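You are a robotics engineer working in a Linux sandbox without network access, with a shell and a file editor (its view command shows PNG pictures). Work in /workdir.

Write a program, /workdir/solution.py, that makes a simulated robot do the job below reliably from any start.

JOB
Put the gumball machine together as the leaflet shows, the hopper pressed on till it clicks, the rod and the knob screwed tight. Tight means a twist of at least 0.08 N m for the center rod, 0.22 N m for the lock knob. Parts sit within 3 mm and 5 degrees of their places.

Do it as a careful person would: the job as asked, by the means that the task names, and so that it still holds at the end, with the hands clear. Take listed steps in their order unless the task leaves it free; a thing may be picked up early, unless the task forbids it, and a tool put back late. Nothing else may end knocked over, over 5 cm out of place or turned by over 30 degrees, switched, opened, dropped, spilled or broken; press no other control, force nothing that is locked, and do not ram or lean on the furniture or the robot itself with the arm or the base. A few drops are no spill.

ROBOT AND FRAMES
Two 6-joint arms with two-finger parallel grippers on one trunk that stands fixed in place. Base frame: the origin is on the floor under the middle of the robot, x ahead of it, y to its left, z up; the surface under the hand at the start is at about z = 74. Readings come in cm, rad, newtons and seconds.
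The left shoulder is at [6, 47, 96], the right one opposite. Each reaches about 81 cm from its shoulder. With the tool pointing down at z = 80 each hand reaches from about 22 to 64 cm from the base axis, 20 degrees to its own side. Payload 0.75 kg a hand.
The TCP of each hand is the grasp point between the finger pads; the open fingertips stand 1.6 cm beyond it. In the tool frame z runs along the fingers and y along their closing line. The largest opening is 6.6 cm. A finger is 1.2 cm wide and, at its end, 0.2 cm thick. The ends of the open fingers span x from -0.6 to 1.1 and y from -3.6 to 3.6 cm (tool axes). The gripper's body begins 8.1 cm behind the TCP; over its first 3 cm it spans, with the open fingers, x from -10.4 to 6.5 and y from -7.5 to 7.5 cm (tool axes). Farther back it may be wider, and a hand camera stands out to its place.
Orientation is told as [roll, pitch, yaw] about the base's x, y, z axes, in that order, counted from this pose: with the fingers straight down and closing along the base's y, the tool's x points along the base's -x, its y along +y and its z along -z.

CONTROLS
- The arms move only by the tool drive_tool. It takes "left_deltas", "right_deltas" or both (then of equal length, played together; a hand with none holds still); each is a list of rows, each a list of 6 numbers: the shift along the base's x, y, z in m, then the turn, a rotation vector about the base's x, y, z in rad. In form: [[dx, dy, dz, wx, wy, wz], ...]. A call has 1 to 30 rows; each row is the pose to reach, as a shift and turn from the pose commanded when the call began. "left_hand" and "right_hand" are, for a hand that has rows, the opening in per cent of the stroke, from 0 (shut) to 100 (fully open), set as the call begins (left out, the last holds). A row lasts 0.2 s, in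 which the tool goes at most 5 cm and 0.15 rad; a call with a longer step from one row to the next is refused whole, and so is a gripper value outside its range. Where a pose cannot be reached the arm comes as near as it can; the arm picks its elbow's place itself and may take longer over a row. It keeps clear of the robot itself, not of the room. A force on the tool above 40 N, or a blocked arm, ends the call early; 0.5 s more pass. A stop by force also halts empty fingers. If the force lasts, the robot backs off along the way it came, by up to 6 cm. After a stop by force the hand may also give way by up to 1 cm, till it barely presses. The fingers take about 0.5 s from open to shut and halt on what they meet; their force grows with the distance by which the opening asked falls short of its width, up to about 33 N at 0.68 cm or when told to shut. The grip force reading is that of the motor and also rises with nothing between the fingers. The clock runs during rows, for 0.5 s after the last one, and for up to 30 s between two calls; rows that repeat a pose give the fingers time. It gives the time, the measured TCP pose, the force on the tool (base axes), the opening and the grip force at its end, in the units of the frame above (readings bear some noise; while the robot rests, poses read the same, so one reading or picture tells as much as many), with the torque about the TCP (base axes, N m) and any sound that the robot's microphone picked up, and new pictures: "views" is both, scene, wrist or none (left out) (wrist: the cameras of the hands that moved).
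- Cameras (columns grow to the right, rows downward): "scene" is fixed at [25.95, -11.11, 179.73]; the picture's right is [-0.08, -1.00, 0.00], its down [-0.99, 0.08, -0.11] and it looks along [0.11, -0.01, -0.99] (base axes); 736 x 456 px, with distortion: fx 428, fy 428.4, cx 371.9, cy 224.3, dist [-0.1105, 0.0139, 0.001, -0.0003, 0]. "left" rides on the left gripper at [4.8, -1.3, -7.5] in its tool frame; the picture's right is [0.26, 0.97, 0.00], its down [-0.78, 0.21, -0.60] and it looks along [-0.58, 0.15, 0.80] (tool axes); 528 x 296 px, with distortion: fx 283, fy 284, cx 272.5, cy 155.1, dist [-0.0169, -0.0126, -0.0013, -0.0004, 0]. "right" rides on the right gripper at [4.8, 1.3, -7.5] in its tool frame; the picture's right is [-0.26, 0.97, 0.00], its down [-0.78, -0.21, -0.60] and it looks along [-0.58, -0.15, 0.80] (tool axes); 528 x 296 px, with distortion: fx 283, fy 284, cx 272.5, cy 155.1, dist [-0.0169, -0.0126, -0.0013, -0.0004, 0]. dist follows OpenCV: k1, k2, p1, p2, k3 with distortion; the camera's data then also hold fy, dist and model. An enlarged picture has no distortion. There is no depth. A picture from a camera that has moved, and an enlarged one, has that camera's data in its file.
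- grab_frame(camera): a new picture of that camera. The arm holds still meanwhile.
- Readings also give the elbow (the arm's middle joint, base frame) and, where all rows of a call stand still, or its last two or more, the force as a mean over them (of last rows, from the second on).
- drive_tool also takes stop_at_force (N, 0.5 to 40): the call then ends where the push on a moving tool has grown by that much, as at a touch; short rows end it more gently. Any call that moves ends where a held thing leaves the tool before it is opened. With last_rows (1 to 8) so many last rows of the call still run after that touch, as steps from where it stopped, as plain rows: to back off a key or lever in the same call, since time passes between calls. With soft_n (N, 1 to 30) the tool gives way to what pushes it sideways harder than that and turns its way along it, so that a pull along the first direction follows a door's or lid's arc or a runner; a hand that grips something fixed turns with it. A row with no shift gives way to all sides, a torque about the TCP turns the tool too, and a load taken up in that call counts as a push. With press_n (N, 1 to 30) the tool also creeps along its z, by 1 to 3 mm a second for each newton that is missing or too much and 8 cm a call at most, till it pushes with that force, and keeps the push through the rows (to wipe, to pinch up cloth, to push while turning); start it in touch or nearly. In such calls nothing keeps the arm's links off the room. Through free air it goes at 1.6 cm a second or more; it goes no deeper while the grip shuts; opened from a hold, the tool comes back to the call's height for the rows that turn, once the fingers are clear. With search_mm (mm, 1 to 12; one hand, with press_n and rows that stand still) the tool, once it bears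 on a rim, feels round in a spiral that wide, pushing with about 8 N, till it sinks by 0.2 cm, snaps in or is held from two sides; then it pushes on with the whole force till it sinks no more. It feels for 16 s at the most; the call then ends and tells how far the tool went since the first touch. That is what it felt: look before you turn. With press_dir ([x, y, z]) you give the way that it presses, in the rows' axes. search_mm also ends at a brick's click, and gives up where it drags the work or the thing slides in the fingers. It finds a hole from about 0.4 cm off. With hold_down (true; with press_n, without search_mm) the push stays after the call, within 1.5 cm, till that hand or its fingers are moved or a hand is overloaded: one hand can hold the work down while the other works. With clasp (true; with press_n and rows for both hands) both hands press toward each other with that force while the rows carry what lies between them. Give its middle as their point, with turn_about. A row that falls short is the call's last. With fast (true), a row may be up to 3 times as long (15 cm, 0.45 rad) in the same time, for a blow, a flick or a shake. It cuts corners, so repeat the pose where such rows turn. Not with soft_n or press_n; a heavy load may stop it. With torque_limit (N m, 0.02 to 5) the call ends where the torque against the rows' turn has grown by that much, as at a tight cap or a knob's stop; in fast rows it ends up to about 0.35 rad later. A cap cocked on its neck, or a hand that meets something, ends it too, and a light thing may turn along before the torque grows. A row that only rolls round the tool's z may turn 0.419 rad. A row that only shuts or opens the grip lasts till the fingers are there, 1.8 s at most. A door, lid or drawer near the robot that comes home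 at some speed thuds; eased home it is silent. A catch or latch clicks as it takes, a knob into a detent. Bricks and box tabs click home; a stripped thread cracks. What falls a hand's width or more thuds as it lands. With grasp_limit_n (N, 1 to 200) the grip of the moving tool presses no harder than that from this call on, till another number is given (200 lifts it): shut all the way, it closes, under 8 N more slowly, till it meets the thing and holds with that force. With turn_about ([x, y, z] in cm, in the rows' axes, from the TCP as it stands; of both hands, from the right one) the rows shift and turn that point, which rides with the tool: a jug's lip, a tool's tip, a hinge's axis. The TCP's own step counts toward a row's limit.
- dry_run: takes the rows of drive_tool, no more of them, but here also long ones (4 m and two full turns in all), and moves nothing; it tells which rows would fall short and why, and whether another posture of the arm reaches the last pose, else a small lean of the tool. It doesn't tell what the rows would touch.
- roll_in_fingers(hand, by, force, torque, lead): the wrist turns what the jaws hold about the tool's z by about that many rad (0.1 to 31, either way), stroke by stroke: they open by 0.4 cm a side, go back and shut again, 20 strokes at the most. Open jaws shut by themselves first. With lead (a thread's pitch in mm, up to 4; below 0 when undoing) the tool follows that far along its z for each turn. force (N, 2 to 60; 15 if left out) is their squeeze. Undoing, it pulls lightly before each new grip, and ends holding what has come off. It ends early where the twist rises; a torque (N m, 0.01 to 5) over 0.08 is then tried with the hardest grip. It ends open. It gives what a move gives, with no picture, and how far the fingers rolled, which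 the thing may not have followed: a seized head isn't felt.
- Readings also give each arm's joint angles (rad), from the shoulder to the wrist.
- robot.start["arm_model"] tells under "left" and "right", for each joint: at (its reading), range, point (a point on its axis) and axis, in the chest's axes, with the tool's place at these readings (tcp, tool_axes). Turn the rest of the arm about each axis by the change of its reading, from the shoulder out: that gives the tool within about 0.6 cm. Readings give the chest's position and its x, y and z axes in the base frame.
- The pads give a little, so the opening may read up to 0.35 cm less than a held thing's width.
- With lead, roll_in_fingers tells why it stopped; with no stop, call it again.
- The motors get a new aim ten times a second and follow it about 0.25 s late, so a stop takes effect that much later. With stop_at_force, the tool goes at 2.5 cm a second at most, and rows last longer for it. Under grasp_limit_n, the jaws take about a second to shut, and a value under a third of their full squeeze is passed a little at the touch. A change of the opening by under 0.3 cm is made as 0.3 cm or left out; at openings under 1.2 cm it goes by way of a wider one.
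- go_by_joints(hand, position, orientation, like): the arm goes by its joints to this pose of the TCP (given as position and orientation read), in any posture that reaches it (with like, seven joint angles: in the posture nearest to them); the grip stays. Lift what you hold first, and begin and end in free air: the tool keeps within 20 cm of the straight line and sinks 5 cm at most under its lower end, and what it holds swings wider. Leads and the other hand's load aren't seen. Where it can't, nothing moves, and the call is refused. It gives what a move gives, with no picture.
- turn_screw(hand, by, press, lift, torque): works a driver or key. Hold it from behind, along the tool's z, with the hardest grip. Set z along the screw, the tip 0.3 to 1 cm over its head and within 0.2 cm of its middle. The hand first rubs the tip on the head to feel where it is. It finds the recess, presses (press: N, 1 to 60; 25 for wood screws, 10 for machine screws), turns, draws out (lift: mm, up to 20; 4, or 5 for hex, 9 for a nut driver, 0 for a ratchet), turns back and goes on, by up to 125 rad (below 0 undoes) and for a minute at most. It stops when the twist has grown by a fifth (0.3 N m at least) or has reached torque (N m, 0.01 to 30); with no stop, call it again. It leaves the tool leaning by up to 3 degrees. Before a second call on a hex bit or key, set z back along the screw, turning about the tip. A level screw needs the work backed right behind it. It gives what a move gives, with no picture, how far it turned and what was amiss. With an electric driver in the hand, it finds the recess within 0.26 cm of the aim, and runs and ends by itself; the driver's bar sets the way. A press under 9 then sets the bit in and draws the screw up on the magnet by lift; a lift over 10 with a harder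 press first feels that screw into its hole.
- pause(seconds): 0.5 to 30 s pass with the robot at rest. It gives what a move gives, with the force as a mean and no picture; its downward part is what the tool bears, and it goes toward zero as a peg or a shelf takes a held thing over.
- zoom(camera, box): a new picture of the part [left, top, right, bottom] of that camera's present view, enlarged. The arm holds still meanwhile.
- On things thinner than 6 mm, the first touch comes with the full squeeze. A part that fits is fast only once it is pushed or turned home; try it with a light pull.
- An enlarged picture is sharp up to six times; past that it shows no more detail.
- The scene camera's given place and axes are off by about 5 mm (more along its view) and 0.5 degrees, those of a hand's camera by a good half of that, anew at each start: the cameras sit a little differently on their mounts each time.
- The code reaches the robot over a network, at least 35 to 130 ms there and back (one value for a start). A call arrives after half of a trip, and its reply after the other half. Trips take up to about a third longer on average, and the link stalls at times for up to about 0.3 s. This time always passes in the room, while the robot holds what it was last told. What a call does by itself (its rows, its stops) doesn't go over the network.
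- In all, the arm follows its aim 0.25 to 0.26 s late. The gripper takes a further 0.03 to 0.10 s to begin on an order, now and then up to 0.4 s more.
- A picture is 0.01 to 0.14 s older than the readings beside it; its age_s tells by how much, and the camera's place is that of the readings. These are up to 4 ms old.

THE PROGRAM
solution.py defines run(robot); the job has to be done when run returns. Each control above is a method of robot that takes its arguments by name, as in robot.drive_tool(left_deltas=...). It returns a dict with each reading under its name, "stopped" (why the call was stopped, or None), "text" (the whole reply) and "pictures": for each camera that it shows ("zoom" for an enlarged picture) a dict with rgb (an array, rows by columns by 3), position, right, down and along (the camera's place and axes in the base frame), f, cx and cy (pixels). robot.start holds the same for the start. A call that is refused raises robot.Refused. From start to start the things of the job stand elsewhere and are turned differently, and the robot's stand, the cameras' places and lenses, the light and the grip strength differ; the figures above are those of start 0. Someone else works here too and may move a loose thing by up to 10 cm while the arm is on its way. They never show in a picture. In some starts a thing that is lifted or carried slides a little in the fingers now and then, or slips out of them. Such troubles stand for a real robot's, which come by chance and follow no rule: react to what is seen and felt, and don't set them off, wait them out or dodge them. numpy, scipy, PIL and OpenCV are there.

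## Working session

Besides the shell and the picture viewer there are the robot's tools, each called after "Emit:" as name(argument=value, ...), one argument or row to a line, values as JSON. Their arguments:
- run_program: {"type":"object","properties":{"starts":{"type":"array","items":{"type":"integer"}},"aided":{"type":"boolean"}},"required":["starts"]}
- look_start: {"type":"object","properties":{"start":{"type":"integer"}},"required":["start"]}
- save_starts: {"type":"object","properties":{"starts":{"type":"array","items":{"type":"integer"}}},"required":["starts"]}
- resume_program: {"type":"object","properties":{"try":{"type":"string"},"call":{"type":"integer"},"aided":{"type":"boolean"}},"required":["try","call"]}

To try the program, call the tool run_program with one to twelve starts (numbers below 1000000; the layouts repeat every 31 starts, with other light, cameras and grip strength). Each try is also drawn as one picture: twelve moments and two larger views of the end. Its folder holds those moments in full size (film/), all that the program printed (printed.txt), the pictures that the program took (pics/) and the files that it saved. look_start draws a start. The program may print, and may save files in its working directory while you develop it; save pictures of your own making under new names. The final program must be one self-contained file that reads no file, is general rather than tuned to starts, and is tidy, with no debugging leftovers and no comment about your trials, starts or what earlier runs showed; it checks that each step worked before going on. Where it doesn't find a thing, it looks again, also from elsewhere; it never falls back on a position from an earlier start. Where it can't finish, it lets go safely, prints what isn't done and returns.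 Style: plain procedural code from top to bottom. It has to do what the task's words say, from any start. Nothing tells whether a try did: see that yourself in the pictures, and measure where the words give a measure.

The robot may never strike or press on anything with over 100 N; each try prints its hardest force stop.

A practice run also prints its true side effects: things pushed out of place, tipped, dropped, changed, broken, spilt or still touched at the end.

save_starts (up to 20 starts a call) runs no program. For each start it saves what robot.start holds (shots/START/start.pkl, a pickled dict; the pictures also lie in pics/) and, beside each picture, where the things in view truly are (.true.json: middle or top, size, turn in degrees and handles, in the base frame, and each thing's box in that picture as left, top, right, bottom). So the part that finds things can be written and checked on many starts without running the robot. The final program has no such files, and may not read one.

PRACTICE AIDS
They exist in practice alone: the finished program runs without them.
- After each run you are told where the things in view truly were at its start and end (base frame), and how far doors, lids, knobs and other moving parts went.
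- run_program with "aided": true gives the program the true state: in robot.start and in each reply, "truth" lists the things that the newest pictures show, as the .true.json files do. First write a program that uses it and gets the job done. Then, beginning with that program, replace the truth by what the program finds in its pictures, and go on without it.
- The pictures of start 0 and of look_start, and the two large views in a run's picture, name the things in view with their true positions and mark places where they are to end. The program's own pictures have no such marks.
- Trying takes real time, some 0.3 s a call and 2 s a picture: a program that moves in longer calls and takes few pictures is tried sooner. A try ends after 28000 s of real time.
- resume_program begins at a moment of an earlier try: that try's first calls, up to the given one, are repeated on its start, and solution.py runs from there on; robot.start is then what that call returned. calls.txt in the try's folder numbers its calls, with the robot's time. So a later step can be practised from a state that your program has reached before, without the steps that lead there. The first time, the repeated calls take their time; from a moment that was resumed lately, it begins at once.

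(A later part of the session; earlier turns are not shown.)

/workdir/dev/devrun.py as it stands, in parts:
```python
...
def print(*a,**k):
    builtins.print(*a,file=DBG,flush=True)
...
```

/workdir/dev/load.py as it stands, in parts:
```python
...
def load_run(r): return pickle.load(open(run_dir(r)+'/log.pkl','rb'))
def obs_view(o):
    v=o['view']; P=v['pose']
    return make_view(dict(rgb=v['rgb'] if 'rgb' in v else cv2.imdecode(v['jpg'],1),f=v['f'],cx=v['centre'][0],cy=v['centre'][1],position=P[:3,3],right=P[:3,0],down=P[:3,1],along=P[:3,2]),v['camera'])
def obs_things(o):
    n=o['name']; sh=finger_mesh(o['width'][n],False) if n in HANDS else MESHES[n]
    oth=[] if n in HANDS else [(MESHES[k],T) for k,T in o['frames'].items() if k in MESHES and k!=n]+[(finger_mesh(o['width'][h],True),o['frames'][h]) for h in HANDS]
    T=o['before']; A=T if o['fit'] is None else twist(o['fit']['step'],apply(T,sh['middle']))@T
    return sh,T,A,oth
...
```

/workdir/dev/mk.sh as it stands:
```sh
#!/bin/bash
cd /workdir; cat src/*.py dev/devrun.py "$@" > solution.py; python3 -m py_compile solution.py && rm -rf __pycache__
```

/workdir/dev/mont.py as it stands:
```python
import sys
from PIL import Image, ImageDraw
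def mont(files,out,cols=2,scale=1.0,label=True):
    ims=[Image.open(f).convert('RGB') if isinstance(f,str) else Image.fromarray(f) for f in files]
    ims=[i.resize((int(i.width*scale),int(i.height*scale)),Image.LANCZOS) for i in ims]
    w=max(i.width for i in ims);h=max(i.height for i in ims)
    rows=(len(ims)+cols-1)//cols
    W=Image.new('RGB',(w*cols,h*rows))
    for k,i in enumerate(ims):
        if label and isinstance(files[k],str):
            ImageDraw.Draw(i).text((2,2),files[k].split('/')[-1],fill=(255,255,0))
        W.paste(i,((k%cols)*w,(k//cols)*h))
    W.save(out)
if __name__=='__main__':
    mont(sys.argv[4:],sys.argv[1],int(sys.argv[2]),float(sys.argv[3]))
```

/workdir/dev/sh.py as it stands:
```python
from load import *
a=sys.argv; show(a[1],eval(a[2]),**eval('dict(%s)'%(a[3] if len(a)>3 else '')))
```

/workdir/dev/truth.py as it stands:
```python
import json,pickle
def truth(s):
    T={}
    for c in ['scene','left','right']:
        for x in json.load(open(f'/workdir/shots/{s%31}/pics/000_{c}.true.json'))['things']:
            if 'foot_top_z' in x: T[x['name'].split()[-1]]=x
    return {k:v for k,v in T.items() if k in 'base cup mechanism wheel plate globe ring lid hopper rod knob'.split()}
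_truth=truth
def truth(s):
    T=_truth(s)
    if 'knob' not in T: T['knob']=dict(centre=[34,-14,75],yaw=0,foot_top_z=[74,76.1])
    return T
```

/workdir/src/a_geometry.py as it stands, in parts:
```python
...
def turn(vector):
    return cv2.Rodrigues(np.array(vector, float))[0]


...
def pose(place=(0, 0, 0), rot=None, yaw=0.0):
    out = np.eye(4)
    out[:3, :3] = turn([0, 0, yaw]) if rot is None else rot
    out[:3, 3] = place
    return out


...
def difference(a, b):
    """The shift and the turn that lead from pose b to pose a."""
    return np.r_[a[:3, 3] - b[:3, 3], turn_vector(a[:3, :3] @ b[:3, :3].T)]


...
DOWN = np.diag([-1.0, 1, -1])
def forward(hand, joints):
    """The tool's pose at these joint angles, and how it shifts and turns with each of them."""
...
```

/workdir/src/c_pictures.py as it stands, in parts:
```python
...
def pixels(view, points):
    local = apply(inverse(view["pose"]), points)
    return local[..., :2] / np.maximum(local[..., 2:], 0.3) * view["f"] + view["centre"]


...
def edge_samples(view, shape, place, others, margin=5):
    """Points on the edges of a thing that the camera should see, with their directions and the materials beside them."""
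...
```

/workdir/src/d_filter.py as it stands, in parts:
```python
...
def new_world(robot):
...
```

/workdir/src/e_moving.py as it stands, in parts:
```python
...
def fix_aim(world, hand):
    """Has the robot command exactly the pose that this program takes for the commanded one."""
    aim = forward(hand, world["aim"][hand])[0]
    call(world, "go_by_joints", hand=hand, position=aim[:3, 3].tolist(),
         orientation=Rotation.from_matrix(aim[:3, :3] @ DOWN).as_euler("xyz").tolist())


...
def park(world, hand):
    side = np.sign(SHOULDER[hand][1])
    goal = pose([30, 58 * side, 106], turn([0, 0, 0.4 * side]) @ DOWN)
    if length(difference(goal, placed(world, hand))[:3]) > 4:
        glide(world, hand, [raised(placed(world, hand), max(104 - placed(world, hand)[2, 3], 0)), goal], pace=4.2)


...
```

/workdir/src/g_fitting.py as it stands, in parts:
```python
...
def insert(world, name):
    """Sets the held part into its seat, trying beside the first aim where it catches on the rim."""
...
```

```bash
cd /workdir; sed -n 2945,3027p runs/045_start8/dbg.txt | grep -v " none" | cut -c1-110 | sed 's/TRUE//; s/  */ /g' | head -50;  for s in 1 5 20; do echo $s; grep -A60 "CHECKPOINT knob_run" runs/045_start$s/dbg.txt | cut -c1-46 | sed 's/  */ /g' | awk '{printf "%s:%s ", $1,$2} END {print ""}';  grep -A20 "CHECKPOINT rod_run" runs/045_start$s/dbg.txt | cut -c1-46 | sed 's/  */ /g' | awk '{printf "%s:%s ", $1,$2} END {print ""}'; done
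```

```text
T 2425.3
CHECKPOINT knob5 1460
 obs2418 #1464 scene base n45 m0.59 s4 [-1.7 0.4 0.1 0. 0. -0.3]
 obs2419 #1467 left base n99 m0.59 s1 [-0.8 -1. -0.7 0. 0.1 -1.1]
 obs2420 #1467 left knob n23 m0.61 s1 [-4.1 -0. -0.7 -0.1 -0.5 0.1]
 obs2421 #1467 left lid n215 m0.49 s6 [-2.4 1.5 0.6 -0.2 0.8 -0.3]
 obs2423 #1467 left globe n145 m0.44 s10 [ 1.2 0.8 0. 0.3 -0.8 -0.9]
 obs2424 #1467 left rod n51 m0.50 s0 [ 0.1 0. 0. -0. -0.1 -0.5]
 obs2425 #1467 left plate n82 m0.10 s0 [ 0. -0. -0. -0. -0. 0.8]
 obs2427 #1467 left hopper n251 m0.29 s2 [ 0.2 -0.3 -0.1 -0. -0.1 1.4]
 obs2428 #1467 left mechanism n39 m0.50 s0 [ 0.1 -0.2 0.1 -0. 0. 0.1]
 obs2431 #1468 right knob n170 m0.34 s2 [-0. -0.5 1.1 -0.4 0.2 0.5]
 obs2432 #1468 right lid n313 m0.56 s7 [-1. -0.1 0.9 0.1 0.3 -0.1]
 obs2441 #1469 left knob n102 m0.43 s4 [-0.3 -0.1 0.5 -0.1 0.3 -0.3]
 obs2442 #1469 left knob n103 m0.17 s5 [-0.1 0. 0.5 0.8 -0.3 -0.1]
 obs2443 #1470 right knob n129 m0.40 s0 [ 0. -0. -0. -0.1 -0.2 0.4]
 obs2444 #1470 right lid n246 m0.60 s1 [-0. -0.1 0. 0.1 0.1 0.1]
 obs2454 #1471 left knob n64 m0.50 s3 [-0.3 -0.1 0.4 -0.2 -0.1 -0.3]
 obs2455 #1471 left lid n287 m0.39 s0 [ 0.1 -0. -0.1 0. 0. 0. ]
 obs2457 #1471 left globe n16 m0.58 s1 [ 0.1 0.1 0. 0. -0.1 0.1]
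 inspected knob [ 1.7 0.1 1.1 0.1 -0.7 -0. ] [-0.5 0. ] foot 22.7 yaw 14 tilt 0 w 6.6
 obs2465 #1474 right knob n119 m0.40 s3 [ 0.5 -0.4 -1. 0.3 -0.1 -0.1]
 obs2466 #1474 right lid n189 m0.64 s10 [-0.4 -0.2 1. 0.2 0.2 0. ]
 obs2476 #1475 left knob n78 m0.48 s0 [ 0. -0. 0.1 -0.2 0.2 -0.1]
 obs2477 #1475 left lid n272 m0.39 s1 [ 0. 0. -0.1 0. 0. -0. ]
 press [0.2, 2.7, 9.6] ([43.7, -18.3, 85.0], 86.0)
 press [-1.5, 0.8, 13.4] ([43.7, -18.3, 85.0], 86.0)
 press [1.3, 2.4, 15.9] ([43.7, -18.3, 85.0], 86.0)
 press [-0.9, 1.8, 17.7] ([43.7, -18.3, 85.0], 86.0)
 press [-1.0, 0.9, 20.9] ([43.7, -18.3, 85.0], 86.0)
 press [1.1, 1.6, 23.4] ([43.7, -18.3, 85.0], 86.0)
 press [1.5, 1.7, 27.8] ([43.7, -18.3, 85.0], 86.0)
 press [2.6, 2.2, 31.5] ([43.7, -18.3, 85.0], 86.0)
 press [0.2, 2.4, 25.8] ([43.7, -18.3, 85.0], 86.0)
 press [0.8, 1.5, 36.7] ([43.7, -18.3, 85.0], 86.0)
Stopped: the hopper doesn't click. Not done: knob.
1
CHECKPOINT:knob_run 20:-0.01 40:-0.01 60:0.01 20:0.01 40:0.015 60:-0.03 20:-0.01 40:-0.02 60:-0.02 20:0.0 40:0.01 60:-0.02 20:0.055 25:0.03 30:0.085 35:0.035 40:0.075 45:0.065 50:0.115 55:0.105 60:0.12 5:0.11 10:0.16 15:0.16 20:0.165 25:0.2 30:0.21 5:0.195 10:0.205 15:0.22 20:0.3 25:0.26 30:0.325 5:-0.12 10:0.225 15:0.395 The:gumball cpu:130 
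CHECKPOINT:rod_run 20:-0.02 40:0.02 60:0.0 20:-0.01 40:0.01 60:-0.03 20:0.0 40:-0.01 60:0.02 20:-0.01 40:0.01 60:0.02 20:0.01 40:0.04 60:0.145 5:0.31 10:0.295 T:993.1 CHECKPOINT:globe obs608:#584 
5
CHECKPOINT:knob_run 20:-0.01 40:-0.03 60:0.01 20:0.01 40:0.0 60:0.01 20:-0.02 40:0.04 60:0.015 20:-0.01 40:-0.03 60:0.01 20:0.02 40:-0.01 60:0.02 20:0.05 40:0.06 45:0.085 50:0.105 55:0.125 60:0.1 5:0.1 10:0.14 15:0.145 20:0.16 25:0.185 30:0.2 5:0.11 10:-0.01 15:0.16 20:0.195 25:0.23 30:0.22 5:0.25 10:0.29 15:0.29 20:0.32 25:0.345 The:gumball cpu:128 
CHECKPOINT:rod_run 20:0.01 40:0.02 60:0.0 20:-0.01 40:0.03 60:0.02 20:0.03 40:-0.02 60:-0.02 20:0.0 40:-0.01 60:0.01 20:0.02 40:0.03 60:0.08 5:0.11 10:0.11 15:0.13 20:0.31 25:0.3 
20
CHECKPOINT:knob_run 20:-0.02 40:-0.05 60:0.02 20:-0.01 40:-0.01 60:0.02 20:-0.02 40:-0.01 60:-0.01 20:0.01 40:0.0 60:-0.02 20:-0.02 40:0.045 60:0.055 5:0.07 10:0.09 15:0.09 20:0.14 25:0.135 30:0.14 5:0.155 10:0.145 15:0.205 20:0.2 25:0.225 30:0.22 5:0.245 10:0.305 15:0.32 20:0.33 25:0.31 The:gumball cpu:123 
CHECKPOINT:rod_run 20:0.02 40:-0.01 60:0.01 20:0.02 40:-0.01 60:0.02 20:0.035 40:-0.01 60:0.02 20:0.01 40:0.0 60:0.02 20:0.0 40:0.01 60:0.105 5:0.085 10:0.11 15:0.145 20:0.355 T:952.1 
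```

```bash
cd /workdir; sed -n 759,832p runs/045_start20/dbg.txt | grep "globe" | cut -c1-110 | sed 's/TRUE//; s/  */ /g'
```

```text
CHECKPOINT globe_held 574
 obs533 #578 right globe n597 m0.39 s0 [ 0.1 -0.3 -0.7 -0.6 -0.2 0.1]
 obs534 #578 right globe n607 m0.36 s1 [ 0.8 -0.9 -2.8 0.5 -0.5 0.4]
 obs535 #578 right globe n597 m0.39 s0 [ 0.1 -0.3 -0.7 -0.6 -0.2 0.1]
 obs550 #579 left globe none
 obs551 #579 left globe none
 obs552 #579 left globe none
 over globe [ -1.5 0.5 149.9 -0.7 -0.4 0.3] [-0.1 0.1] foot 24.4 yaw -1 tilt 1 w 0.27
 obs553 #584 right globe n562 m0.32 s0 [ 0. -0.2 -0.2 -0.2 0. -0.2]
 obs554 #584 right globe n525 m0.33 s1 [-0.4 0.8 -1.5 -1.6 4.1 -2.8]
 obs555 #584 right globe n562 m0.32 s0 [ 0. -0.2 -0.2 -0.2 0. -0.2]
 obs570 #585 left globe n330 m0.37 s5 [ 0.2 0.1 -0.8 0.1 -0.1 -0.2]
 obs571 #585 left globe n290 m0.38 s2 [ 0.3 -1. -2.7 3. -1. 4.1]
 obs572 #585 left globe n330 m0.37 s5 [ 0.2 0.1 -0.8 0.1 -0.1 -0.2]
 lined globe [ 0.3 -0.2 20.9 -0. 0.3 -0.2] [0.1 0. ] foot 11.6 yaw -1 tilt 0 w 0.27
 obs573 #595 right globe n383 m0.31 s2 [-0.7 0.1 -0.3 0.4 0.9 0.1]
 obs574 #595 right globe n297 m0.33 s2 [ 0.2 1.9 -6.7 -0.4 3.1 -4.2]
 obs575 #595 right globe n383 m0.31 s2 [-0.7 0.1 -0.3 0.4 0.9 0.1]
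 obs590 #596 left globe n208 m0.33 s1 [ 0. 0. -0.2 -0. -0.2 -0.2]
 obs591 #596 left globe n126 m0.46 s3 [ 0.7 -3.2 -4.6 0.1 -0.6 1.4]
 SLID globe left 0.33 0.46 [ 0.7 -3.2 -4.6 0.1 -0.6 1.4]
 obs592 #596 left globe n126 m0.46 s3 [ 0.7 -3.2 -4.6 0.1 -0.6 1.4]
 lowered globe [ 1.8 -2.7 -4. 0.8 0.1 1.2] [0.2 0. ] foot 9.6 yaw -1 tilt 0 w 0.27
```

```bash
cd /workdir; dev/py dev/sh.py 045_start20 "[553,570,573,590,591,591]" "gamma=.8"
```

```text
(no output)
```

View /tmp/a.png

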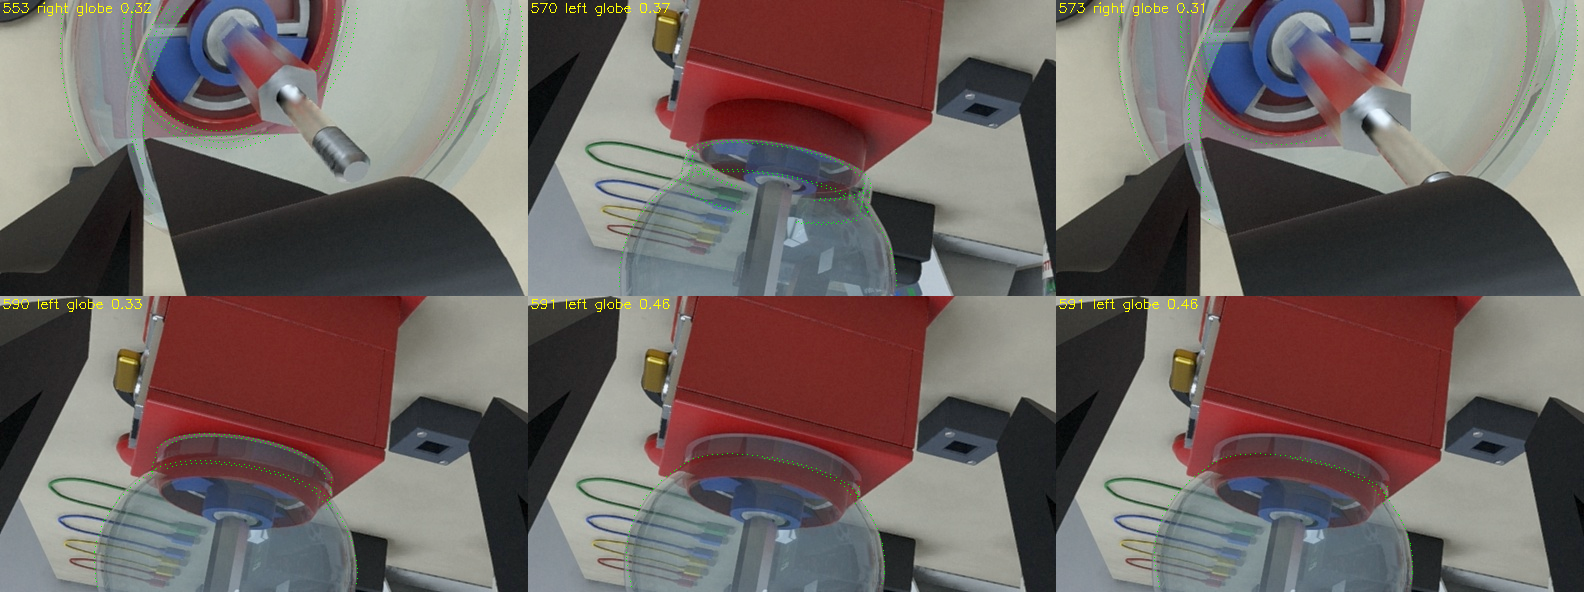

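```bash
cd /workdir; cat > dev/x17.py <<'E'
import re
def main(robot):
    world=new_world(robot)
    park(world,'left'); fix_aim(world,'right')
    start=forward('right',world['aim']['right'])[0]
    def ok(T):
        row=(difference(T,start)*[.01,.01,.01,1,1,1]).tolist()
        r=robot.r.dry_run(right_deltas=[row]); return r['text']
    print(ok(pose([15,-15,76.3],turn([0,0,1.87])@DOWN)))
    print(ok(pose([35,-15,76.3],turn([0,0,1.87])@DOWN)))
    for z,lean in ((76.3,0),(100,0),(76.3,0.6),(110,0.6)):
      for yaw in (-1.5,0,0.8,1.57,2.4):
        out=[]
        for y in (-35,-20,-10,0,10):
            lo,hi=4,44; why=''
            for k in range(6):
                m=(lo+hi)/2; t=ok(pose([m,y,z],turn([0,0,yaw])@turn([0,-lean,0])@DOWN))
                if 'short' in t and 'short by' in t: lo=m; why='B' if 'body' in t else 'J' if 'joint' in t.split('short by')[0] else 'S'
                else: hi=m
            out.append('%.1f%s'%(hi,why))
        print(z,lean,yaw,out)
E
dev/mk.sh dev/x17.py
```

```text
(no output)
```

Emit:
run_program(
  starts=[4],
)

```text
start 4: the program ran to its end; ended at 67 s after 604 calls; force stops 0; side effects: none; picture: runs/046_start4/film.png
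truly, at the start (base frame, cm): machine base middle [40.1, -6.5, 78.5], turned -90.0 degrees; coin cup middle [43.9, 18.6, 75.9], turned -11.0 degrees; coin mechanism middle [35.8, 22.6, 76.2], turned 83.0 degrees; candy wheel middle [60.9, 24.3, 75.2], turned 15.0 degrees; brush plate middle [57.2, -2.0, 74.8], turned -161.0 degrees; globe middle [58.2, -36.3, 78.8], turned -154.0 degrees; sealing ring middle [27.2, -18.0, 74.6], turned -87.0 degrees; machine lid middle [34.6, -36.1, 75.5], turned -19.0 degrees; hopper middle [32.6, 10.6, 76.5], turned 112.0 degrees; center rod middle [53.3, -17.5, 79.9], turned 90.0 degrees; lock knob middle [44.2, 7.7, 75.0], turned -59.0 degrees; gumball machine leaflet middle [77.7, -6.7, 87.3], turned -90.0 degrees
truly, at the end (base frame, cm): machine base middle [40.1, -6.5, 78.5], turned -90.0 degrees; coin cup middle [43.9, 18.6, 75.9], turned -11.0 degrees; coin mechanism middle [35.8, 22.6, 76.2], turned 83.0 degrees; candy wheel middle [60.9, 24.3, 75.2], turned 15.0 degrees; brush plate middle [57.2, -2.0, 74.8], turned -161.0 degrees; globe middle [58.2, -36.3, 78.8], turned -154.0 degrees; sealing ring middle [27.2, -18.0, 74.6], turned -87.0 degrees; machine lid middle [34.6, -36.1, 75.5], turned -19.0 degrees; hopper middle [32.6, 10.6, 76.5], turned 112.0 degrees; center rod middle [53.3, -17.5, 79.9], turned 90.0 degrees; lock knob middle [44.2, 7.7, 75.0], turned -59.0 degrees; green tray middle [46.6, 54.5, 75.4], turned -90.0 degrees; price flag middle [63.8, 60.0, 78.8], turned -90.0 degrees; gumball machine leaflet middle [77.7, -6.7, 87.3], turned -90.0 degrees; price flag middle [63.8, 49.0, 78.8], turned -90.0 degrees
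```

```bash
cd /workdir; cut -c1-300 runs/046_start4/dbg.txt
```

```text
right hand would fall short: row 1 (row 1: the arm would meet the robot's body; short by 10.5 cm and 0.681 rad; no clear posture reaches the last pose from here)
every row is in reach
76.3 0 -1.5 ['24.0B', '24.0B', '24.0B', '24.0B', '24.0B']
76.3 0 0 ['24.0B', '23.4B', '23.4B', '23.4B', '23.4B']
76.3 0 0.8 ['24.0B', '24.0B', '24.0B', '24.0B', '24.0B']
76.3 0 1.57 ['24.0B', '24.0B', '24.0B', '24.0B', '24.0B']
76.3 0 2.4 ['24.0B', '24.0B', '24.0B', '24.0B', '24.0B']
100 0 -1.5 ['5.9J', '5.9J', '5.9J', '5.9J', '44.0S']
100 0 0 ['4.6', '4.6', '4.6', '4.6', '44.0S']
100 0 0.8 ['4.6', '4.6', '4.6', '4.6', '44.0S']
100 0 1.57 ['4.6', '4.6', '4.6', '4.6', '44.0S']
100 0 2.4 ['4.6', '4.6', '4.6', '4.6', '44.0S']
76.3 0.6 -1.5 ['25.9B', '25.9B', '25.9B', '44.0J', '44.0S']
76.3 0.6 0 ['27.8B', '27.8B', '27.8B', '27.8B', '27.8B']
76.3 0.6 0.8 ['35.9S', '44.0S', '40.2S', '27.8B', '27.8B']
76.3 0.6 1.57 ['25.9B', '25.2B', '25.9B', '25.2B', '25.9B']
76.3 0.6 2.4 ['21.5B', '21.5B', '21.5B', '21.5B', '21.5B']
110 0.6 -1.5 ['6.5J', '6.5J', '44.0J', '44.0S', '44.0S']
110 0.6 0 ['4.6', '4.6', '4.6', '4.6', '44.0S']
110 0.6 0.8 ['4.6', '4.6', '4.6', '4.6', '4.6']
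110 0.6 1.57 ['5.9S', '4.6', '4.6', '4.6', '4.6']
110 0.6 2.4 ['4.6', '4.6', '4.6', '4.6', '44.0S']
cpu 1 calls 2
```

```bash
cd /workdir; cat > dev/x17.py <<'E'
import re
def main(robot):
    world=new_world(robot)
    park(world,'left'); fix_aim(world,'right')
    start=forward('right',world['aim']['right'])[0]
    def ok(T):
        row=(difference(T,start)*[.01,.01,.01,1,1,1]).tolist()
        r=robot.r.dry_run(right_deltas=[row]); return r['text']
    for lean,yaw in ((0,0),(0,1.57),(0.33,0),(0.6,0),(0.88,0),(0.88,0.8),(0.88,1.57)):
        out=[]
        for z in (75.8,77,79,81,83,85,88):
            lo,hi=8,40; why=''
            for k in range(7):
                m=(lo+hi)/2; t=ok(pose([m,-5,z],turn([0,0,yaw])@turn([0,-lean,0])@DOWN))
                if 'short by' in t: lo=m; why='B' if 'body' in t else 'J' if 'joint' in t.split('short by')[0] else 'S'
                else: hi=m
            out.append('%.1f%s'%(hi,why))
        print(lean,yaw,out)
    for y in (-60,-50,-40,20): print(y,ok(pose([21,y,76],DOWN))[:100])
E
dev/mk.sh dev/x17.py
```

```text
(no output)
```

Emit:
run_program(
  starts=[0],
)

```text
start 0: the program ran to its end; ended at 20 s after 349 calls; force stops 0; side effects: none; picture: runs/047_start0/film.png
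truly, at the start (base frame, cm): machine base middle [41.5, -11.5, 78.5], turned 14.0 degrees; coin cup middle [33.0, 3.4, 75.9], turned -93.0 degrees; coin mechanism middle [35.0, 12.0, 76.2], turned 121.0 degrees; candy wheel middle [63.9, 2.9, 75.2], turned 34.0 degrees; brush plate middle [46.6, 14.6, 74.8], turned 11.0 degrees; globe middle [55.3, -43.5, 78.8], turned -126.0 degrees; sealing ring middle [36.9, -27.3, 74.6], turned 117.0 degrees; machine lid middle [37.5, -41.4, 75.5], turned 103.0 degrees; hopper middle [46.8, 4.0, 76.5], turned -90.0 degrees; center rod middle [58.3, -27.5, 79.9], turned 90.0 degrees; lock knob middle [65.8, -11.8, 75.0], turned 93.0 degrees
truly, at the end (base frame, cm): machine base middle [41.5, -11.5, 78.5], turned 14.0 degrees; coin cup middle [33.0, 3.4, 75.9], turned -93.0 degrees; coin mechanism middle [35.0, 12.0, 76.2], turned 121.0 degrees; candy wheel middle [63.9, 2.9, 75.2], turned 34.0 degrees; brush plate middle [46.6, 14.6, 74.8], turned 11.0 degrees; globe middle [55.3, -43.5, 78.8], turned -126.0 degrees; sealing ring middle [36.9, -27.3, 74.6], turned 117.0 degrees; machine lid middle [37.5, -41.4, 75.5], turned 103.0 degrees; hopper middle [46.8, 4.0, 76.5], turned -90.0 degrees; center rod middle [58.3, -27.5, 79.9], turned 90.0 degrees; lock knob middle [65.8, -11.8, 75.0], turned 93.0 degrees; green tray middle [51.6, 44.5, 75.4], turned -90.0 degrees
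```

```bash
cd /workdir; cut -c1-300 runs/047_start0/dbg.txt
```

```text
0 0 ['23.8B', '20.5B', '20.2B', '19.2B', '19.0B', '18.8B', '8.2']
0 1.57 ['25.2B', '23.8B', '23.8B', '23.0B', '22.0B', '21.2B', '8.2']
0.33 0 ['26.5B', '26.5B', '22.0B', '20.5B', '19.2B', '18.2B', '8.2']
0.6 0 ['27.8B', '27.8B', '27.8B', '26.2B', '19.8B', '18.0B', '8.2']
0.88 0 ['32.8B', '31.8B', '28.2B', '28.2B', '28.2B', '17.2B', '8.2']
0.88 0.8 ['29.0B', '29.0B', '28.2B', '26.8B', '26.0B', '20.0B', '8.2']
0.88 1.57 ['25.5B', '25.5B', '25.5B', '24.0B', '23.0B', '21.2B', '11.8S']
-60 right hand would fall short: row 1 (row 1: the arm would meet the robot's body; short by 9.2 cm and 
-50 right hand would fall short: row 1 (row 1: the arm would meet the robot's body; short by 7.2 cm and 
-40 right hand would fall short: row 1 (row 1: the arm would meet the robot's body; short by 1.0 cm and 
20 right hand would fall short: row 1 (row 1: joint 2 at its end (1 is at the shoulder); short by 12.3 
cpu 1 calls 2
```

```bash
cd /workdir; f(){ sed -n $2,$3p runs/045_start$1/dbg.txt | grep -v "^   obs\|^CHECK\|^T \|    low" | cut -c1-130 | sed 's/TRUE//; s/  */ /g'; }; f 0 45 216; echo;  f 0 516 719; echo; f 5 562 655; f 1 1757 1760;  f 1 2085 2210
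```

```text
 cup merits [np.float64(0.5780375027123836), np.float64(0.4219137410840068)]
 pick miss [-0. 0.1 -2.8 0.1 0.3 -0.3]
 width cup 4.88
 over cup [ 3.3 3. 62.8 0.5 -0.7 -1.2] [0.1 1.1] foot 10.4 yaw 0 tilt 2 w 4.88
 SLID cup right 0.14 0.29 [-0.1 2.6 -6.9 5.5 4. 1.1]
 lined cup [-1.6 3.3 2.7 5.6 3.2 0.7] [-0.2 0.8] foot 4.2 yaw 1 tilt 10 w 4.9
 SLID cup left 0.44 0.63 [ 0.4 2.8 2.8 3.3 -1.3 -0.3]
 lined cup [ 2. 3.4 10.4 3.4 -1.2 -0.3] [-0.1 0.5] foot 4.9 yaw 0 tilt 3 w 4.9
 lined cup [-0.7 -4.4 8.1 0.1 0.1 -0. ] [-0.3 0.3] foot 5.0 yaw 0 tilt 0 w 4.9
 SLID cup left 0.41 0.57 [-1. 2.5 1. 1.1 -0.1 -1. ]
 lined cup [-2.2 2.4 9.4 0.3 -0.1 -0.8] [-0.4 0.7] foot 5.0 yaw 0 tilt 1 w 4.9
 SLID cup left 0.42 0.53 [ 2.1 -1.9 -0.1 0.2 0.9 -4.9]
 lined cup [-0.2 -3.1 7.9 -0.4 0.8 -4.4] [-0.3 0.6] foot 5.0 yaw 1 tilt 1 w 4.88
 SLID cup left 0.46 0.59 [-0. -0.5 0.1 0.9 0.5 1.6]
 lined cup [-1.4 1.2 8.8 0.8 -1.3 6.7] [-0.4 0.9] foot 5.0 yaw 6 tilt 1 w 4.88
 lowered cup [-0.9 1.7 8.3 -0.2 -1.9 5.8] [-0.3 0.9] foot 5.0 yaw 6 tilt 1 w 4.88
 lined cup [-0.6 0.3 9.1 0.1 0.1 -0.1] [-0.2 0.8] foot 5.1 yaw 0 tilt 1 w 4.88
 lined cup [-1.1 -0.5 9.2 0.3 0. 0.2] [-0.3 0.7] foot 5.1 yaw 0 tilt 1 w 4.88
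 SLID cup left 0.48 0.59 [-1. 0.9 0.8 1.2 0.5 1.3]
 lined cup [-3.5 1. 11.5 1. 0.4 0.9] [-0.4 0.7] foot 5.3 yaw 0 tilt 1 w 4.88
 lined cup [-1.1 -1.4 9.5 0. 0. -0.9] [-0.2 0.6] foot 5.1 yaw -1 tilt 1 w 4.88
 lined cup [-2.2 0.4 9.2 0.1 0.1 -0.3] [-0.3 0.8] foot 5.1 yaw 0 tilt 1 w 4.88
 lined cup [-0.8 -0.2 9.1 0.3 -0. -0. ] [-0.1 0.7] foot 5.1 yaw 0 tilt 1 w 4.88
 lowered cup [ 0.4 -0. -0.1 -0.6 -0.6 -0. ] [0. 0.8] foot 4.2 yaw 0 tilt 0 w 4.88
 inspected cup [ 0.5 0.2 -0. -1. 0.9 0.3] [0. 0.8] foot 4.2 yaw 0 tilt 0 w 5.98

 over wheel [ 1. 6.2 65.7 0.8 -0.7 0.3] [0.1 0.6] foot 16.1 yaw -59 tilt 1 w 2.18
 SLID wheel right 0.34 0.46 [ 0. -0. -0.1 -0.1 0.5 -3.9]
 lined wheel [-0.4 0.5 42.2 -0.5 0.5 -3.9] [0. 0.] foot 13.7 yaw -63 tilt 1 w 2.17
 lined wheel [ 0.1 0.3 43. -0.2 0. 0.2] [0.1 0. ] foot 13.9 yaw -59 tilt 0 w 2.17
 lowered wheel [ 0.6 0.7 24.7 -0.4 2.3 0.3] [0.2 0.1] foot 11.8 yaw -59 tilt 2 w 2.17
 lined wheel [ 0.5 0.1 43. -0. -0.2 0.1] [0.1 0. ] foot 13.8 yaw -60 tilt 0 w 2.17
 lowered wheel [-0.3 -0.2 22.1 -0.4 0.7 -0.2] [0. 0.] foot 11.7 yaw -60 tilt 1 w 2.17
 lined wheel [ 1. 0.4 42.5 0.1 -0.2 0.1] [0.2 0. ] foot 13.8 yaw -60 tilt 0 w 2.17
 lowered wheel [ 0.8 0.1 24.1 -0.4 2.5 -0. ] [0.2 0. ] foot 11.8 yaw -60 tilt 3 w 2.16
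 lined wheel [-0.9 0.4 42.9 -0.1 -0.1 0. ] [0. 0.] foot 13.9 yaw -60 tilt 0 w 2.16
 lowered wheel [ 0.6 0.6 0.3 -0.2 -0.7 0. ] [0.1 0.1] foot 9.6 yaw -60 tilt 0 w 2.16
 inspected wheel [ 0.6 0.4 0.5 -0.1 -0.4 -0.6] [0.1 0. ] foot 9.6 yaw -60 tilt 0 w 3.26

 SLID wheel left 0.55 0.65 [ 0.6 1.2 -5.3 9.5 -8.6 -2.9]
 over wheel [10.7 10.4 52.8 9. -9. 2. ] [0.8 0.7] foot 15.3 yaw 5 tilt 0 w 2.07
 SLID wheel right 0.28 0.36 [-1.9 -2. -2.4 -6.3 3.8 6.2]
 lined wheel [-2.6 -3.3 39.4 -6.3 3.7 6.4] [-0.1 -0.2] foot 12.9 yaw 6 tilt 7 w 2.05
 lined wheel [ 0.1 0.2 42.7 0.1 -0.1 0.1] [0. 0.] foot 13.8 yaw 0 tilt 0 w 2.05
 lowered wheel [ 1.1 -0. 0.5 -0.3 0.1 0. ] [0.1 0. ] foot 9.6 yaw 0 tilt 0 w 2.05
 inspected wheel [ 0.9 -0.1 0.5 -0.5 -0. 0. ] [0.1 0. ] foot 9.6 yaw 0 tilt 0 w 3.15
 SLID lid right 0.25 0.6 [-0.1 -0. -5.1 0.2 0. -1.2]
 over knob [-0.6 -2.1 27.7 0.8 -1.8 -0.9] [-0.1 -0.2] foot 25.5 yaw 5 tilt 1 w 2.67
 lined knob [ 0.1 -0.2 9. -0.1 -0.3 -0. ] [0. 0.] foot 23.6 yaw 6 tilt 1 w 2.67
 SLID knob left 0.04 0.17 [-0.5 -0.2 2.8 -0.4 -0.1 -0. ]
 lowered knob [ 1. 0.4 -1. 0.1 -0.6 0. ] [0. 0.] foot 22.7 yaw 6 tilt 0 w 2.66
 inspected knob [ 0.5 0.5 0.7 3.1 -4.2 -0.1] [0. 0.] foot 22.8 yaw 6 tilt 0 w 3.76
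knob: the knob doesn't sit in its place; trying again
```

```bash
cd /workdir; sed -n 1825,1945p runs/045_start20/dbg.txt | grep "left knob\|left lid\|lined\|lowered\|right knob" | cut -c1-90 | sed 's/TRUE//; s/  */ /g' | head -24
```

```text
 obs1432 #952 right knob n147 m0.42 s0 [ 0.1 0.1 -0.1 -0.2 0.2 0.1]
 obs1433 #952 right knob n148 m0.43 s0 [ 0.1 0.1 -0.1 -0.6 0.7 0. ]
 obs1434 #952 right knob n147 m0.42 s0 [ 0.1 0.1 -0.1 -0.2 0.2 0.1]
 obs1454 #953 left lid n200 m0.47 s7 [-0.2 0.2 0.7 0.1 0.1 -0.1]
 obs1455 #953 left knob n20 m0.43 s9 [-0.8 -0. 1.3 1. -1.3 0.1]
 obs1456 #953 left knob n18 m0.43 s0 [-1.4 -0.8 2.1 -0.2 0.3 0. ]
 obs1457 #953 left knob n20 m0.43 s9 [-0.8 -0. 1.3 1. -1.3 0.1]
 obs1458 #957 right knob n106 m0.43 s1 [ 0.1 -0. -0.2 0. -0. 0. ]
 obs1459 #957 right knob n110 m0.42 s0 [ 0.6 0.1 -1. -1. 1.2 0.2]
 obs1460 #957 right knob n106 m0.43 s1 [ 0.1 -0. -0.2 0. -0. 0. ]
 obs1480 #958 left lid n277 m0.33 s1 [-0.1 -0.1 0. -0. 0. -0. ]
 obs1481 #958 left knob n58 m0.31 s20 [-0.9 -0.4 1.3 0.8 -1.1 0.2]
 obs1482 #958 left knob n49 m0.43 s0 [-1.1 -0.8 1.4 0.2 0.6 0.1]
 obs1483 #958 left knob n58 m0.31 s20 [-0.9 -0.4 1.3 0.8 -1.1 0.2]
 lined knob [-1. -0.2 10.2 0.7 -1.3 0.1] [-0.1 -0.1] foot 23.7 yaw 76 tilt 1 w 2
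 obs1484 #960 right knob n103 m0.41 s1 [ 0.1 0. -0.2 0.2 -0.3 0. ]
 obs1485 #960 right knob n104 m0.44 s0 [ 1. 0.3 -1.5 -0.9 1.2 0.2]
 obs1486 #960 right knob n103 m0.41 s1 [ 0.1 0. -0.2 0.2 -0.3 0. ]
 obs1506 #961 left lid n251 m0.35 s1 [-0. -0. -0.1 -0.1 0.1 0. ]
 obs1507 #961 left knob n59 m0.32 s4 [-0.3 -0.1 0.4 -0. 0.4 0.1]
 obs1508 #961 left knob n51 m0.35 s1 [-0.4 -0.4 0.5 -0.9 2.6 0.2]
 obs1509 #961 left knob n59 m0.32 s4 [-0.3 -0.1 0.4 -0. 0.4 0.1]
 lined knob [ 0.2 0.1 10.3 0.4 -0.4 0.2] [ 0.1 -0.1] foot 23.7 yaw 76 tilt 2 w 2
 obs1510 #970 right knob n104 m0.30 s1 [ 0.5 0.2 -0.5 -0. -0.1 -0. ]
```

```bash
cd /workdir; dev/py - <<'E'
import sys; sys.path.insert(0,'dev')
from load import *
O=load_run('045_start20')['obs']
ims=[]
for i,crop in ((1480,None),(1482,None),(1458,None)):
    o=O[i]; v=obs_view(o); sh,T,A,oth=obs_things(o)
    im=(255*(v['rgb']/255)**.8).astype(np.uint8)
    big=cv2.resize(im,None,fx=1.5,fy=1.5,interpolation=cv2.INTER_CUBIC); raw=big.copy()
    for u,w in pixels(v,edge_samples(v,sh,A,oth)['points']): big[int(round(w*1.5+.25)),int(round(u*1.5+.25))]=(0,255,0)
    ims+=[big]
    if i==1482: ims+=[raw]
mont(ims,'/tmp/a.png',2,1)
E
```

```text
(no output)
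```

View /tmp/a.png

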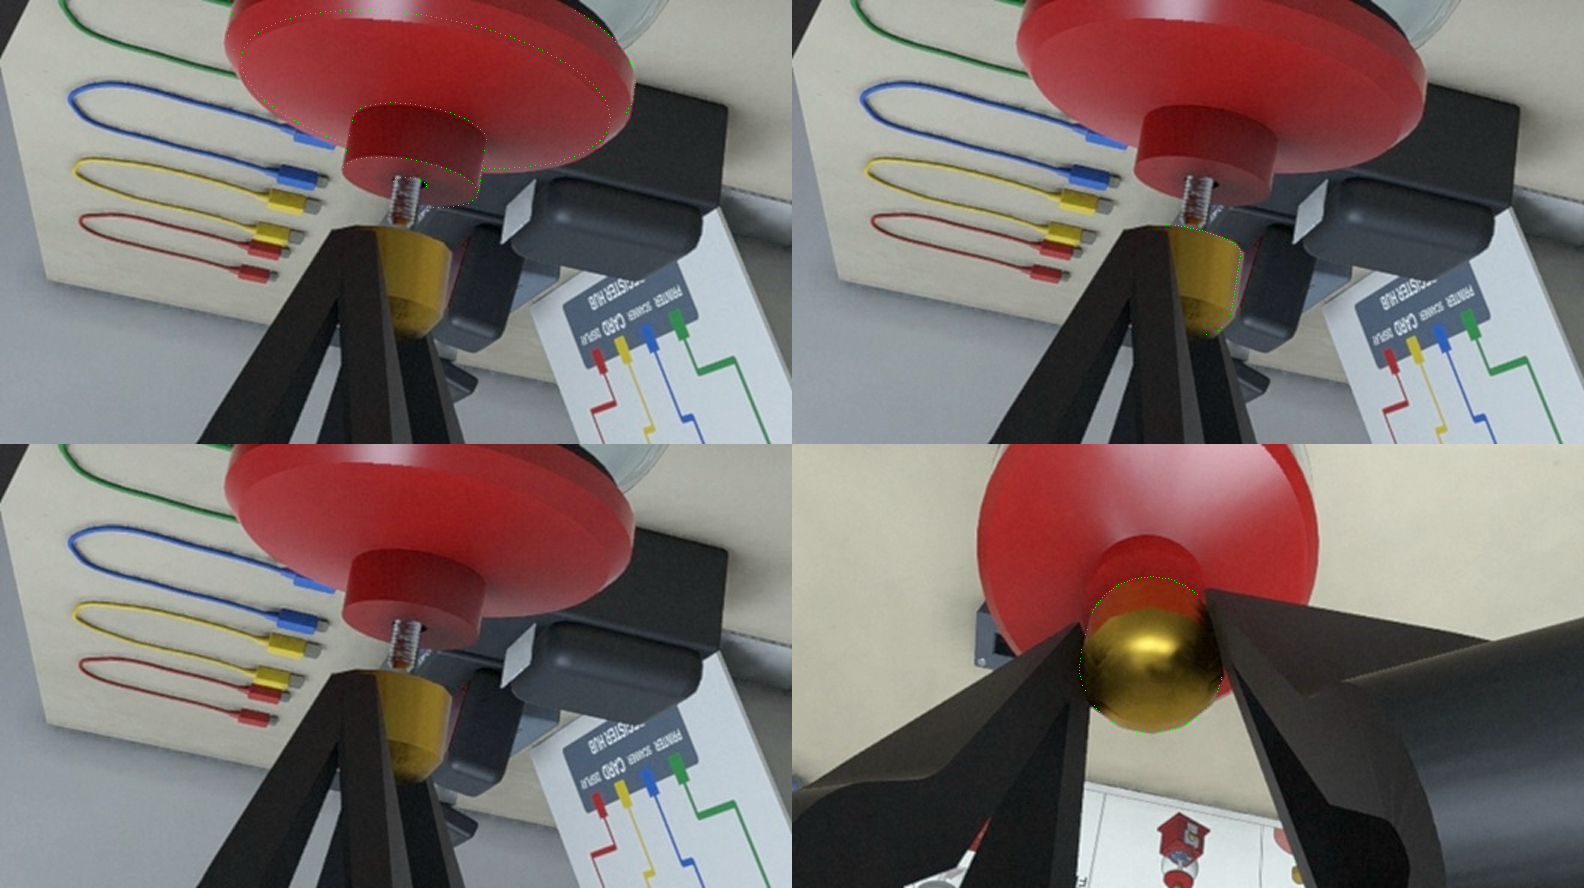

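```bash
cd /workdir; cat dev/shapefit.py; head -30 dev/shapes.py; cat dev/mont.py
```

```text
from cal import *
FIX=dict(base='pl top',cup='x y h c',mechanism='fw h',hopper='w top sp',wheel='ro top',plate='ro top',rod='hr top',globe='R top',ring='ro h',lid='ro top',knob='r top',stand='')
def fingers0(h,r,width=6.6):
    from lib0 import rpy2R
    T=pose(r[h+'_position'],rpy2R(r[h+'_orientation'])); out=[]
    for s in(1,-1):
        L=[[(x0,y0),(x1,y0),(x1,y1),(x0,y1)] for x0,x1,y0,y1 in((-2.2,2.8,3.1,6.0),(-0.9,1.3,3.1,3.9))]
        L=[[(x,s*y,z) for x,y in l[::s]] for l,z in zip(L,(-5.5,1.9))]
        out.append((mesh(loft(L,FINGER)),T))
    return out
def views(n,P,runs):
    M=build(n,P[n]); out=[]; nn='rod' if n=='stand' else n
    for run in runs:
        s=int(run.split('start')[1]); T0=tpose(truth(s)[nn],n)
        if n=='plate': T0=T0@pose(yaw=np.radians(28.5))
        for _,_,_,p in pics(run,'szoom '+nn):
            v=make_view(p); sd=[1,1,.2,.005,.005,.03]
            T,sc=locate(v,M,T0,40,sd); out.append(dict(v=v,T=T,sd=sd,o=[],sc=sc,T0=T0,kind='s'))
        for _,kw,r,p in pics(run,'zoom '+nn):
            v=make_view(p); sd=[1,1,1,.05,.05,.05]; h=kw['camera']
            T,sc=locate(v,M,T0,90,sd,turncam=True)
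            L=pickle.load(open(f'/workdir/runs/{run}/log.pkl','rb'))
            i=[k for k,(a,b,c) in enumerate(L) if c.get('pictures') and 'zoom' in c['pictures'] and np.array_equal(c['pictures']['zoom']['rgb'],p['rgb'])][0]
            o=fingers0(h,L[i-1][2])
            T,sc=fit1(v,M,T,sd,others=o)
            out.append(dict(v=v,T=T,sd=sd,o=o,sc=sc,T0=T0,kind='w'))
    return out
def refine(n,P,V,sigs=(6,5,4,3,3,2,2,2,1.5,1.5,1.5)):
    names=[k for k in P[n] if k not in FIX[n].split()]
    for sig in sigs:
        M=build(n,P[n]); dV=[]
        for k in names:
            q=dict(P[n]); q[k]+=1e-3; dV.append((build(n,q)['points']-M['points'])/1e-3)
        dV=np.array(dV); H=np.eye(len(names))/0.1**2; g=np.zeros(len(names)); keep=[]
        for w_ in V:
            v,T=w_['v'],w_['T']; S=edge_samples(v,[(M,T)],w_['o'],spacing=3)
            uv,nr,off,w=match(v,S,sig); piv=T[:3,3]+[0,0,2]; J=jac(v,S['points'],nr,piv)
            e=M['edges'][S['source'][:,1].astype(int)]; t=S['source'][:,2][None,:,None]
            dP=(dV[:,e[:,0]]*(1-t)+dV[:,e[:,1]]*t)@T[:3,:3].T
            K=(dP*J[None,:,:3]).sum(2).T; w=w/sig**2
            A=np.linalg.inv(J.T@(J*w[:,None])+np.diag(1/np.square(w_['sd']))*(30 if w_['kind']=='s' else 1)); B=J.T@(K*w[:,None]); c=J.T@(w*off)
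            H+=K.T@(K*w[:,None])-B.T@A@B; g+=K.T@(w*off)-B.T@A@c; keep.append((A,B,c,piv)); w_['sc']=w.mean()*sig**2
        d=np.linalg.solve(H,g)
        for k,x in zip(names,d): P[n][k]=round(float(P[n][k]+x),3)
        for w_,(A,B,c,piv) in zip(V,keep): w_['T']=twist(A@(c-B@d),piv)@w_['T']
if __name__=='__main__':
    P=params(); runs=['005_start0','005_start7','005_start5']
    for n in sys.argv[1:]:
        V=views(n,P,runs); m=np.median([x['sc'] for x in V]); print(n,np.array([x['sc'] for x in V]))
        V=[x for x in V if x['sc']>.7*m]
        refine(n,P,V); print('  ',P[n],np.array([x['sc'] for x in V]))
        pickle.dump(V,open(f'/tmp/V_{n}.pkl','wb'))
    json.dump(P,open('/workdir/dev/P.json','w'))
from vis import *
P0=dict(
 base=dict(pl=6.4,plh=1.0,plr=0.15,w=5.2,wi=4.6,top=9.0,floor=4.0,sl=2.2,slz=4.5,rx=2.62,rt=0.3,rl=2.0,rh=0.6,ry0=-1.9,ry1=3.2,rsa=-1.3,rsb=2.7,dw=1.5,dz0=1.5,dz1=3.8,dt=0.5),
 cup=dict(x=2.5,y=2.4,h=3.8,t=0.25,fl=0.3,c=0.15),
 mechanism=dict(fw=2.8,ft=0.25,gw=2.1,gt=0.75,bw=2.7,bt=1.2,h=4.5,hw=1.7,hy0=0.6,hy1=1.5,hz0=1.6,hz1=2.4,sw=1.3,sy0=0.02,sy1=0.3,dr=1.3),
 hopper=dict(w=5.2,z0=0.5,z1=1.0,ro=3.8,ri=3.6,zc=2.6,pr=0.5,pz=4.0,sr=0.3,top=5.0,sp=4.5),
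 wheel=dict(ro=3.4,ri=3.05,h=0.8,hr=1.05,hi=0.55,top=2.5,st=0.15,ch=0.1),
 plate=dict(ro=3.4,hr=1.6,hi=1.2,top=1.6,bh=0.3,ba=0.45),
 rod=dict(hr=0.8,hh=7.0,sr=0.35,top=11.0),
 stand=dict(w=2.5,h=2.5,hole=0.95),
 globe=dict(R=5.95,zc=4.8,nb=3.5,nbi=3.25,nt=3.9,nti=3.65,top=9.6),
 ring=dict(ro=4.4,ri=3.3,h=1.2,t=0.4,rs=4.0),
 lid=dict(ro=4.85,h0=0.4,r1=4.5,h1=0.7,h2=1.7,br=1.4,top=3.1,hole=0.4),
 knob=dict(r=1.4,h=1.4,r1=1.1,h1=1.85,r2=0.5,top=2.1))
def build(n,p):
    p=type('o',(),p)
    if n=='base':
        w,i,s=p.w,p.wi,p.sl
        return mesh(loft([oblong(p.pl,p.pl,0.05,.15),oblong(p.pl,p.pl,p.plh-p.plr,.15),oblong(p.pl-p.plr,p.pl-p.plr,p.plh,.1)],RED),
          block(-w,w,-w,w,p.plh,p.floor,RED),
          prism([(s,-w),(w,-w),(w,w),(-w,w),(-w,-w),(-s,-w),(-s,-i),(-i,-i),(-i,i),(i,i),(i,-i),(s,-i)],p.floor,p.top,RED),
          block(-s,s,-w,-i,p.floor,p.slz,RED),
          block(p.rx,p.rx+p.rt,p.rsa,p.rsb,p.floor,p.floor+p.rh,RED),block(-p.rx-p.rt,-p.rx,p.rsa,p.rsb,p.floor,p.floor+p.rh,RED),
          block(-p.rl,p.rl,p.ry0-p.rt,p.ry0,p.floor,p.floor+p.rh,RED),block(-p.rl,p.rl,p.ry1,p.ry1+p.rt,p.floor,p.floor+p.rh,RED),
          block(-p.dw,p.dw,-w-p.dt,-w,p.dz0,p.dz1,STEEL))
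    if n=='cup':
        return mesh(loft([oblong(p.x,p.y,0,p.c),oblong(p.x,p.y,p.h,p.c),oblong(p.x-p.t,p.y-p.t,p.h,.05),oblong(p.x-p.t,p.y-p.t,p.fl,.05)],BLACK))
    if n=='mechanism':  # origin in the middle of the groove, handle toward -y
        a=-p.gt/2-p.ft;b=-p.gt/2;c=p.gt/2;d=c+p.bt
        half=[(p.fw,a),(p.fw,b),(p.gw,b),(p.gw,c),(p.bw,c),(p.bw,d)]
import sys
from PIL import Image, ImageDraw
def mont(files,out,cols=2,scale=1.0,label=True):
    ims=[Image.open(f).convert('RGB') if isinstance(f,str) else Image.fromarray(f) for f in files]
    ims=[i.resize((int(i.width*scale),int(i.height*scale)),Image.LANCZOS) for i in ims]
    w=max(i.width for i in ims);h=max(i.height for i in ims)
    rows=(len(ims)+cols-1)//cols
    W=Image.new('RGB',(w*cols,h*rows))
    for k,i in enumerate(ims):
        if label and isinstance(files[k],str):
            ImageDraw.Draw(i).text((2,2),files[k].split('/')[-1],fill=(255,255,0))
        W.paste(i,((k%cols)*w,(k//cols)*h))
    W.save(out)
if __name__=='__main__':
    mont(sys.argv[4:],sys.argv[1],int(sys.argv[2]),float(sys.argv[3]))
```

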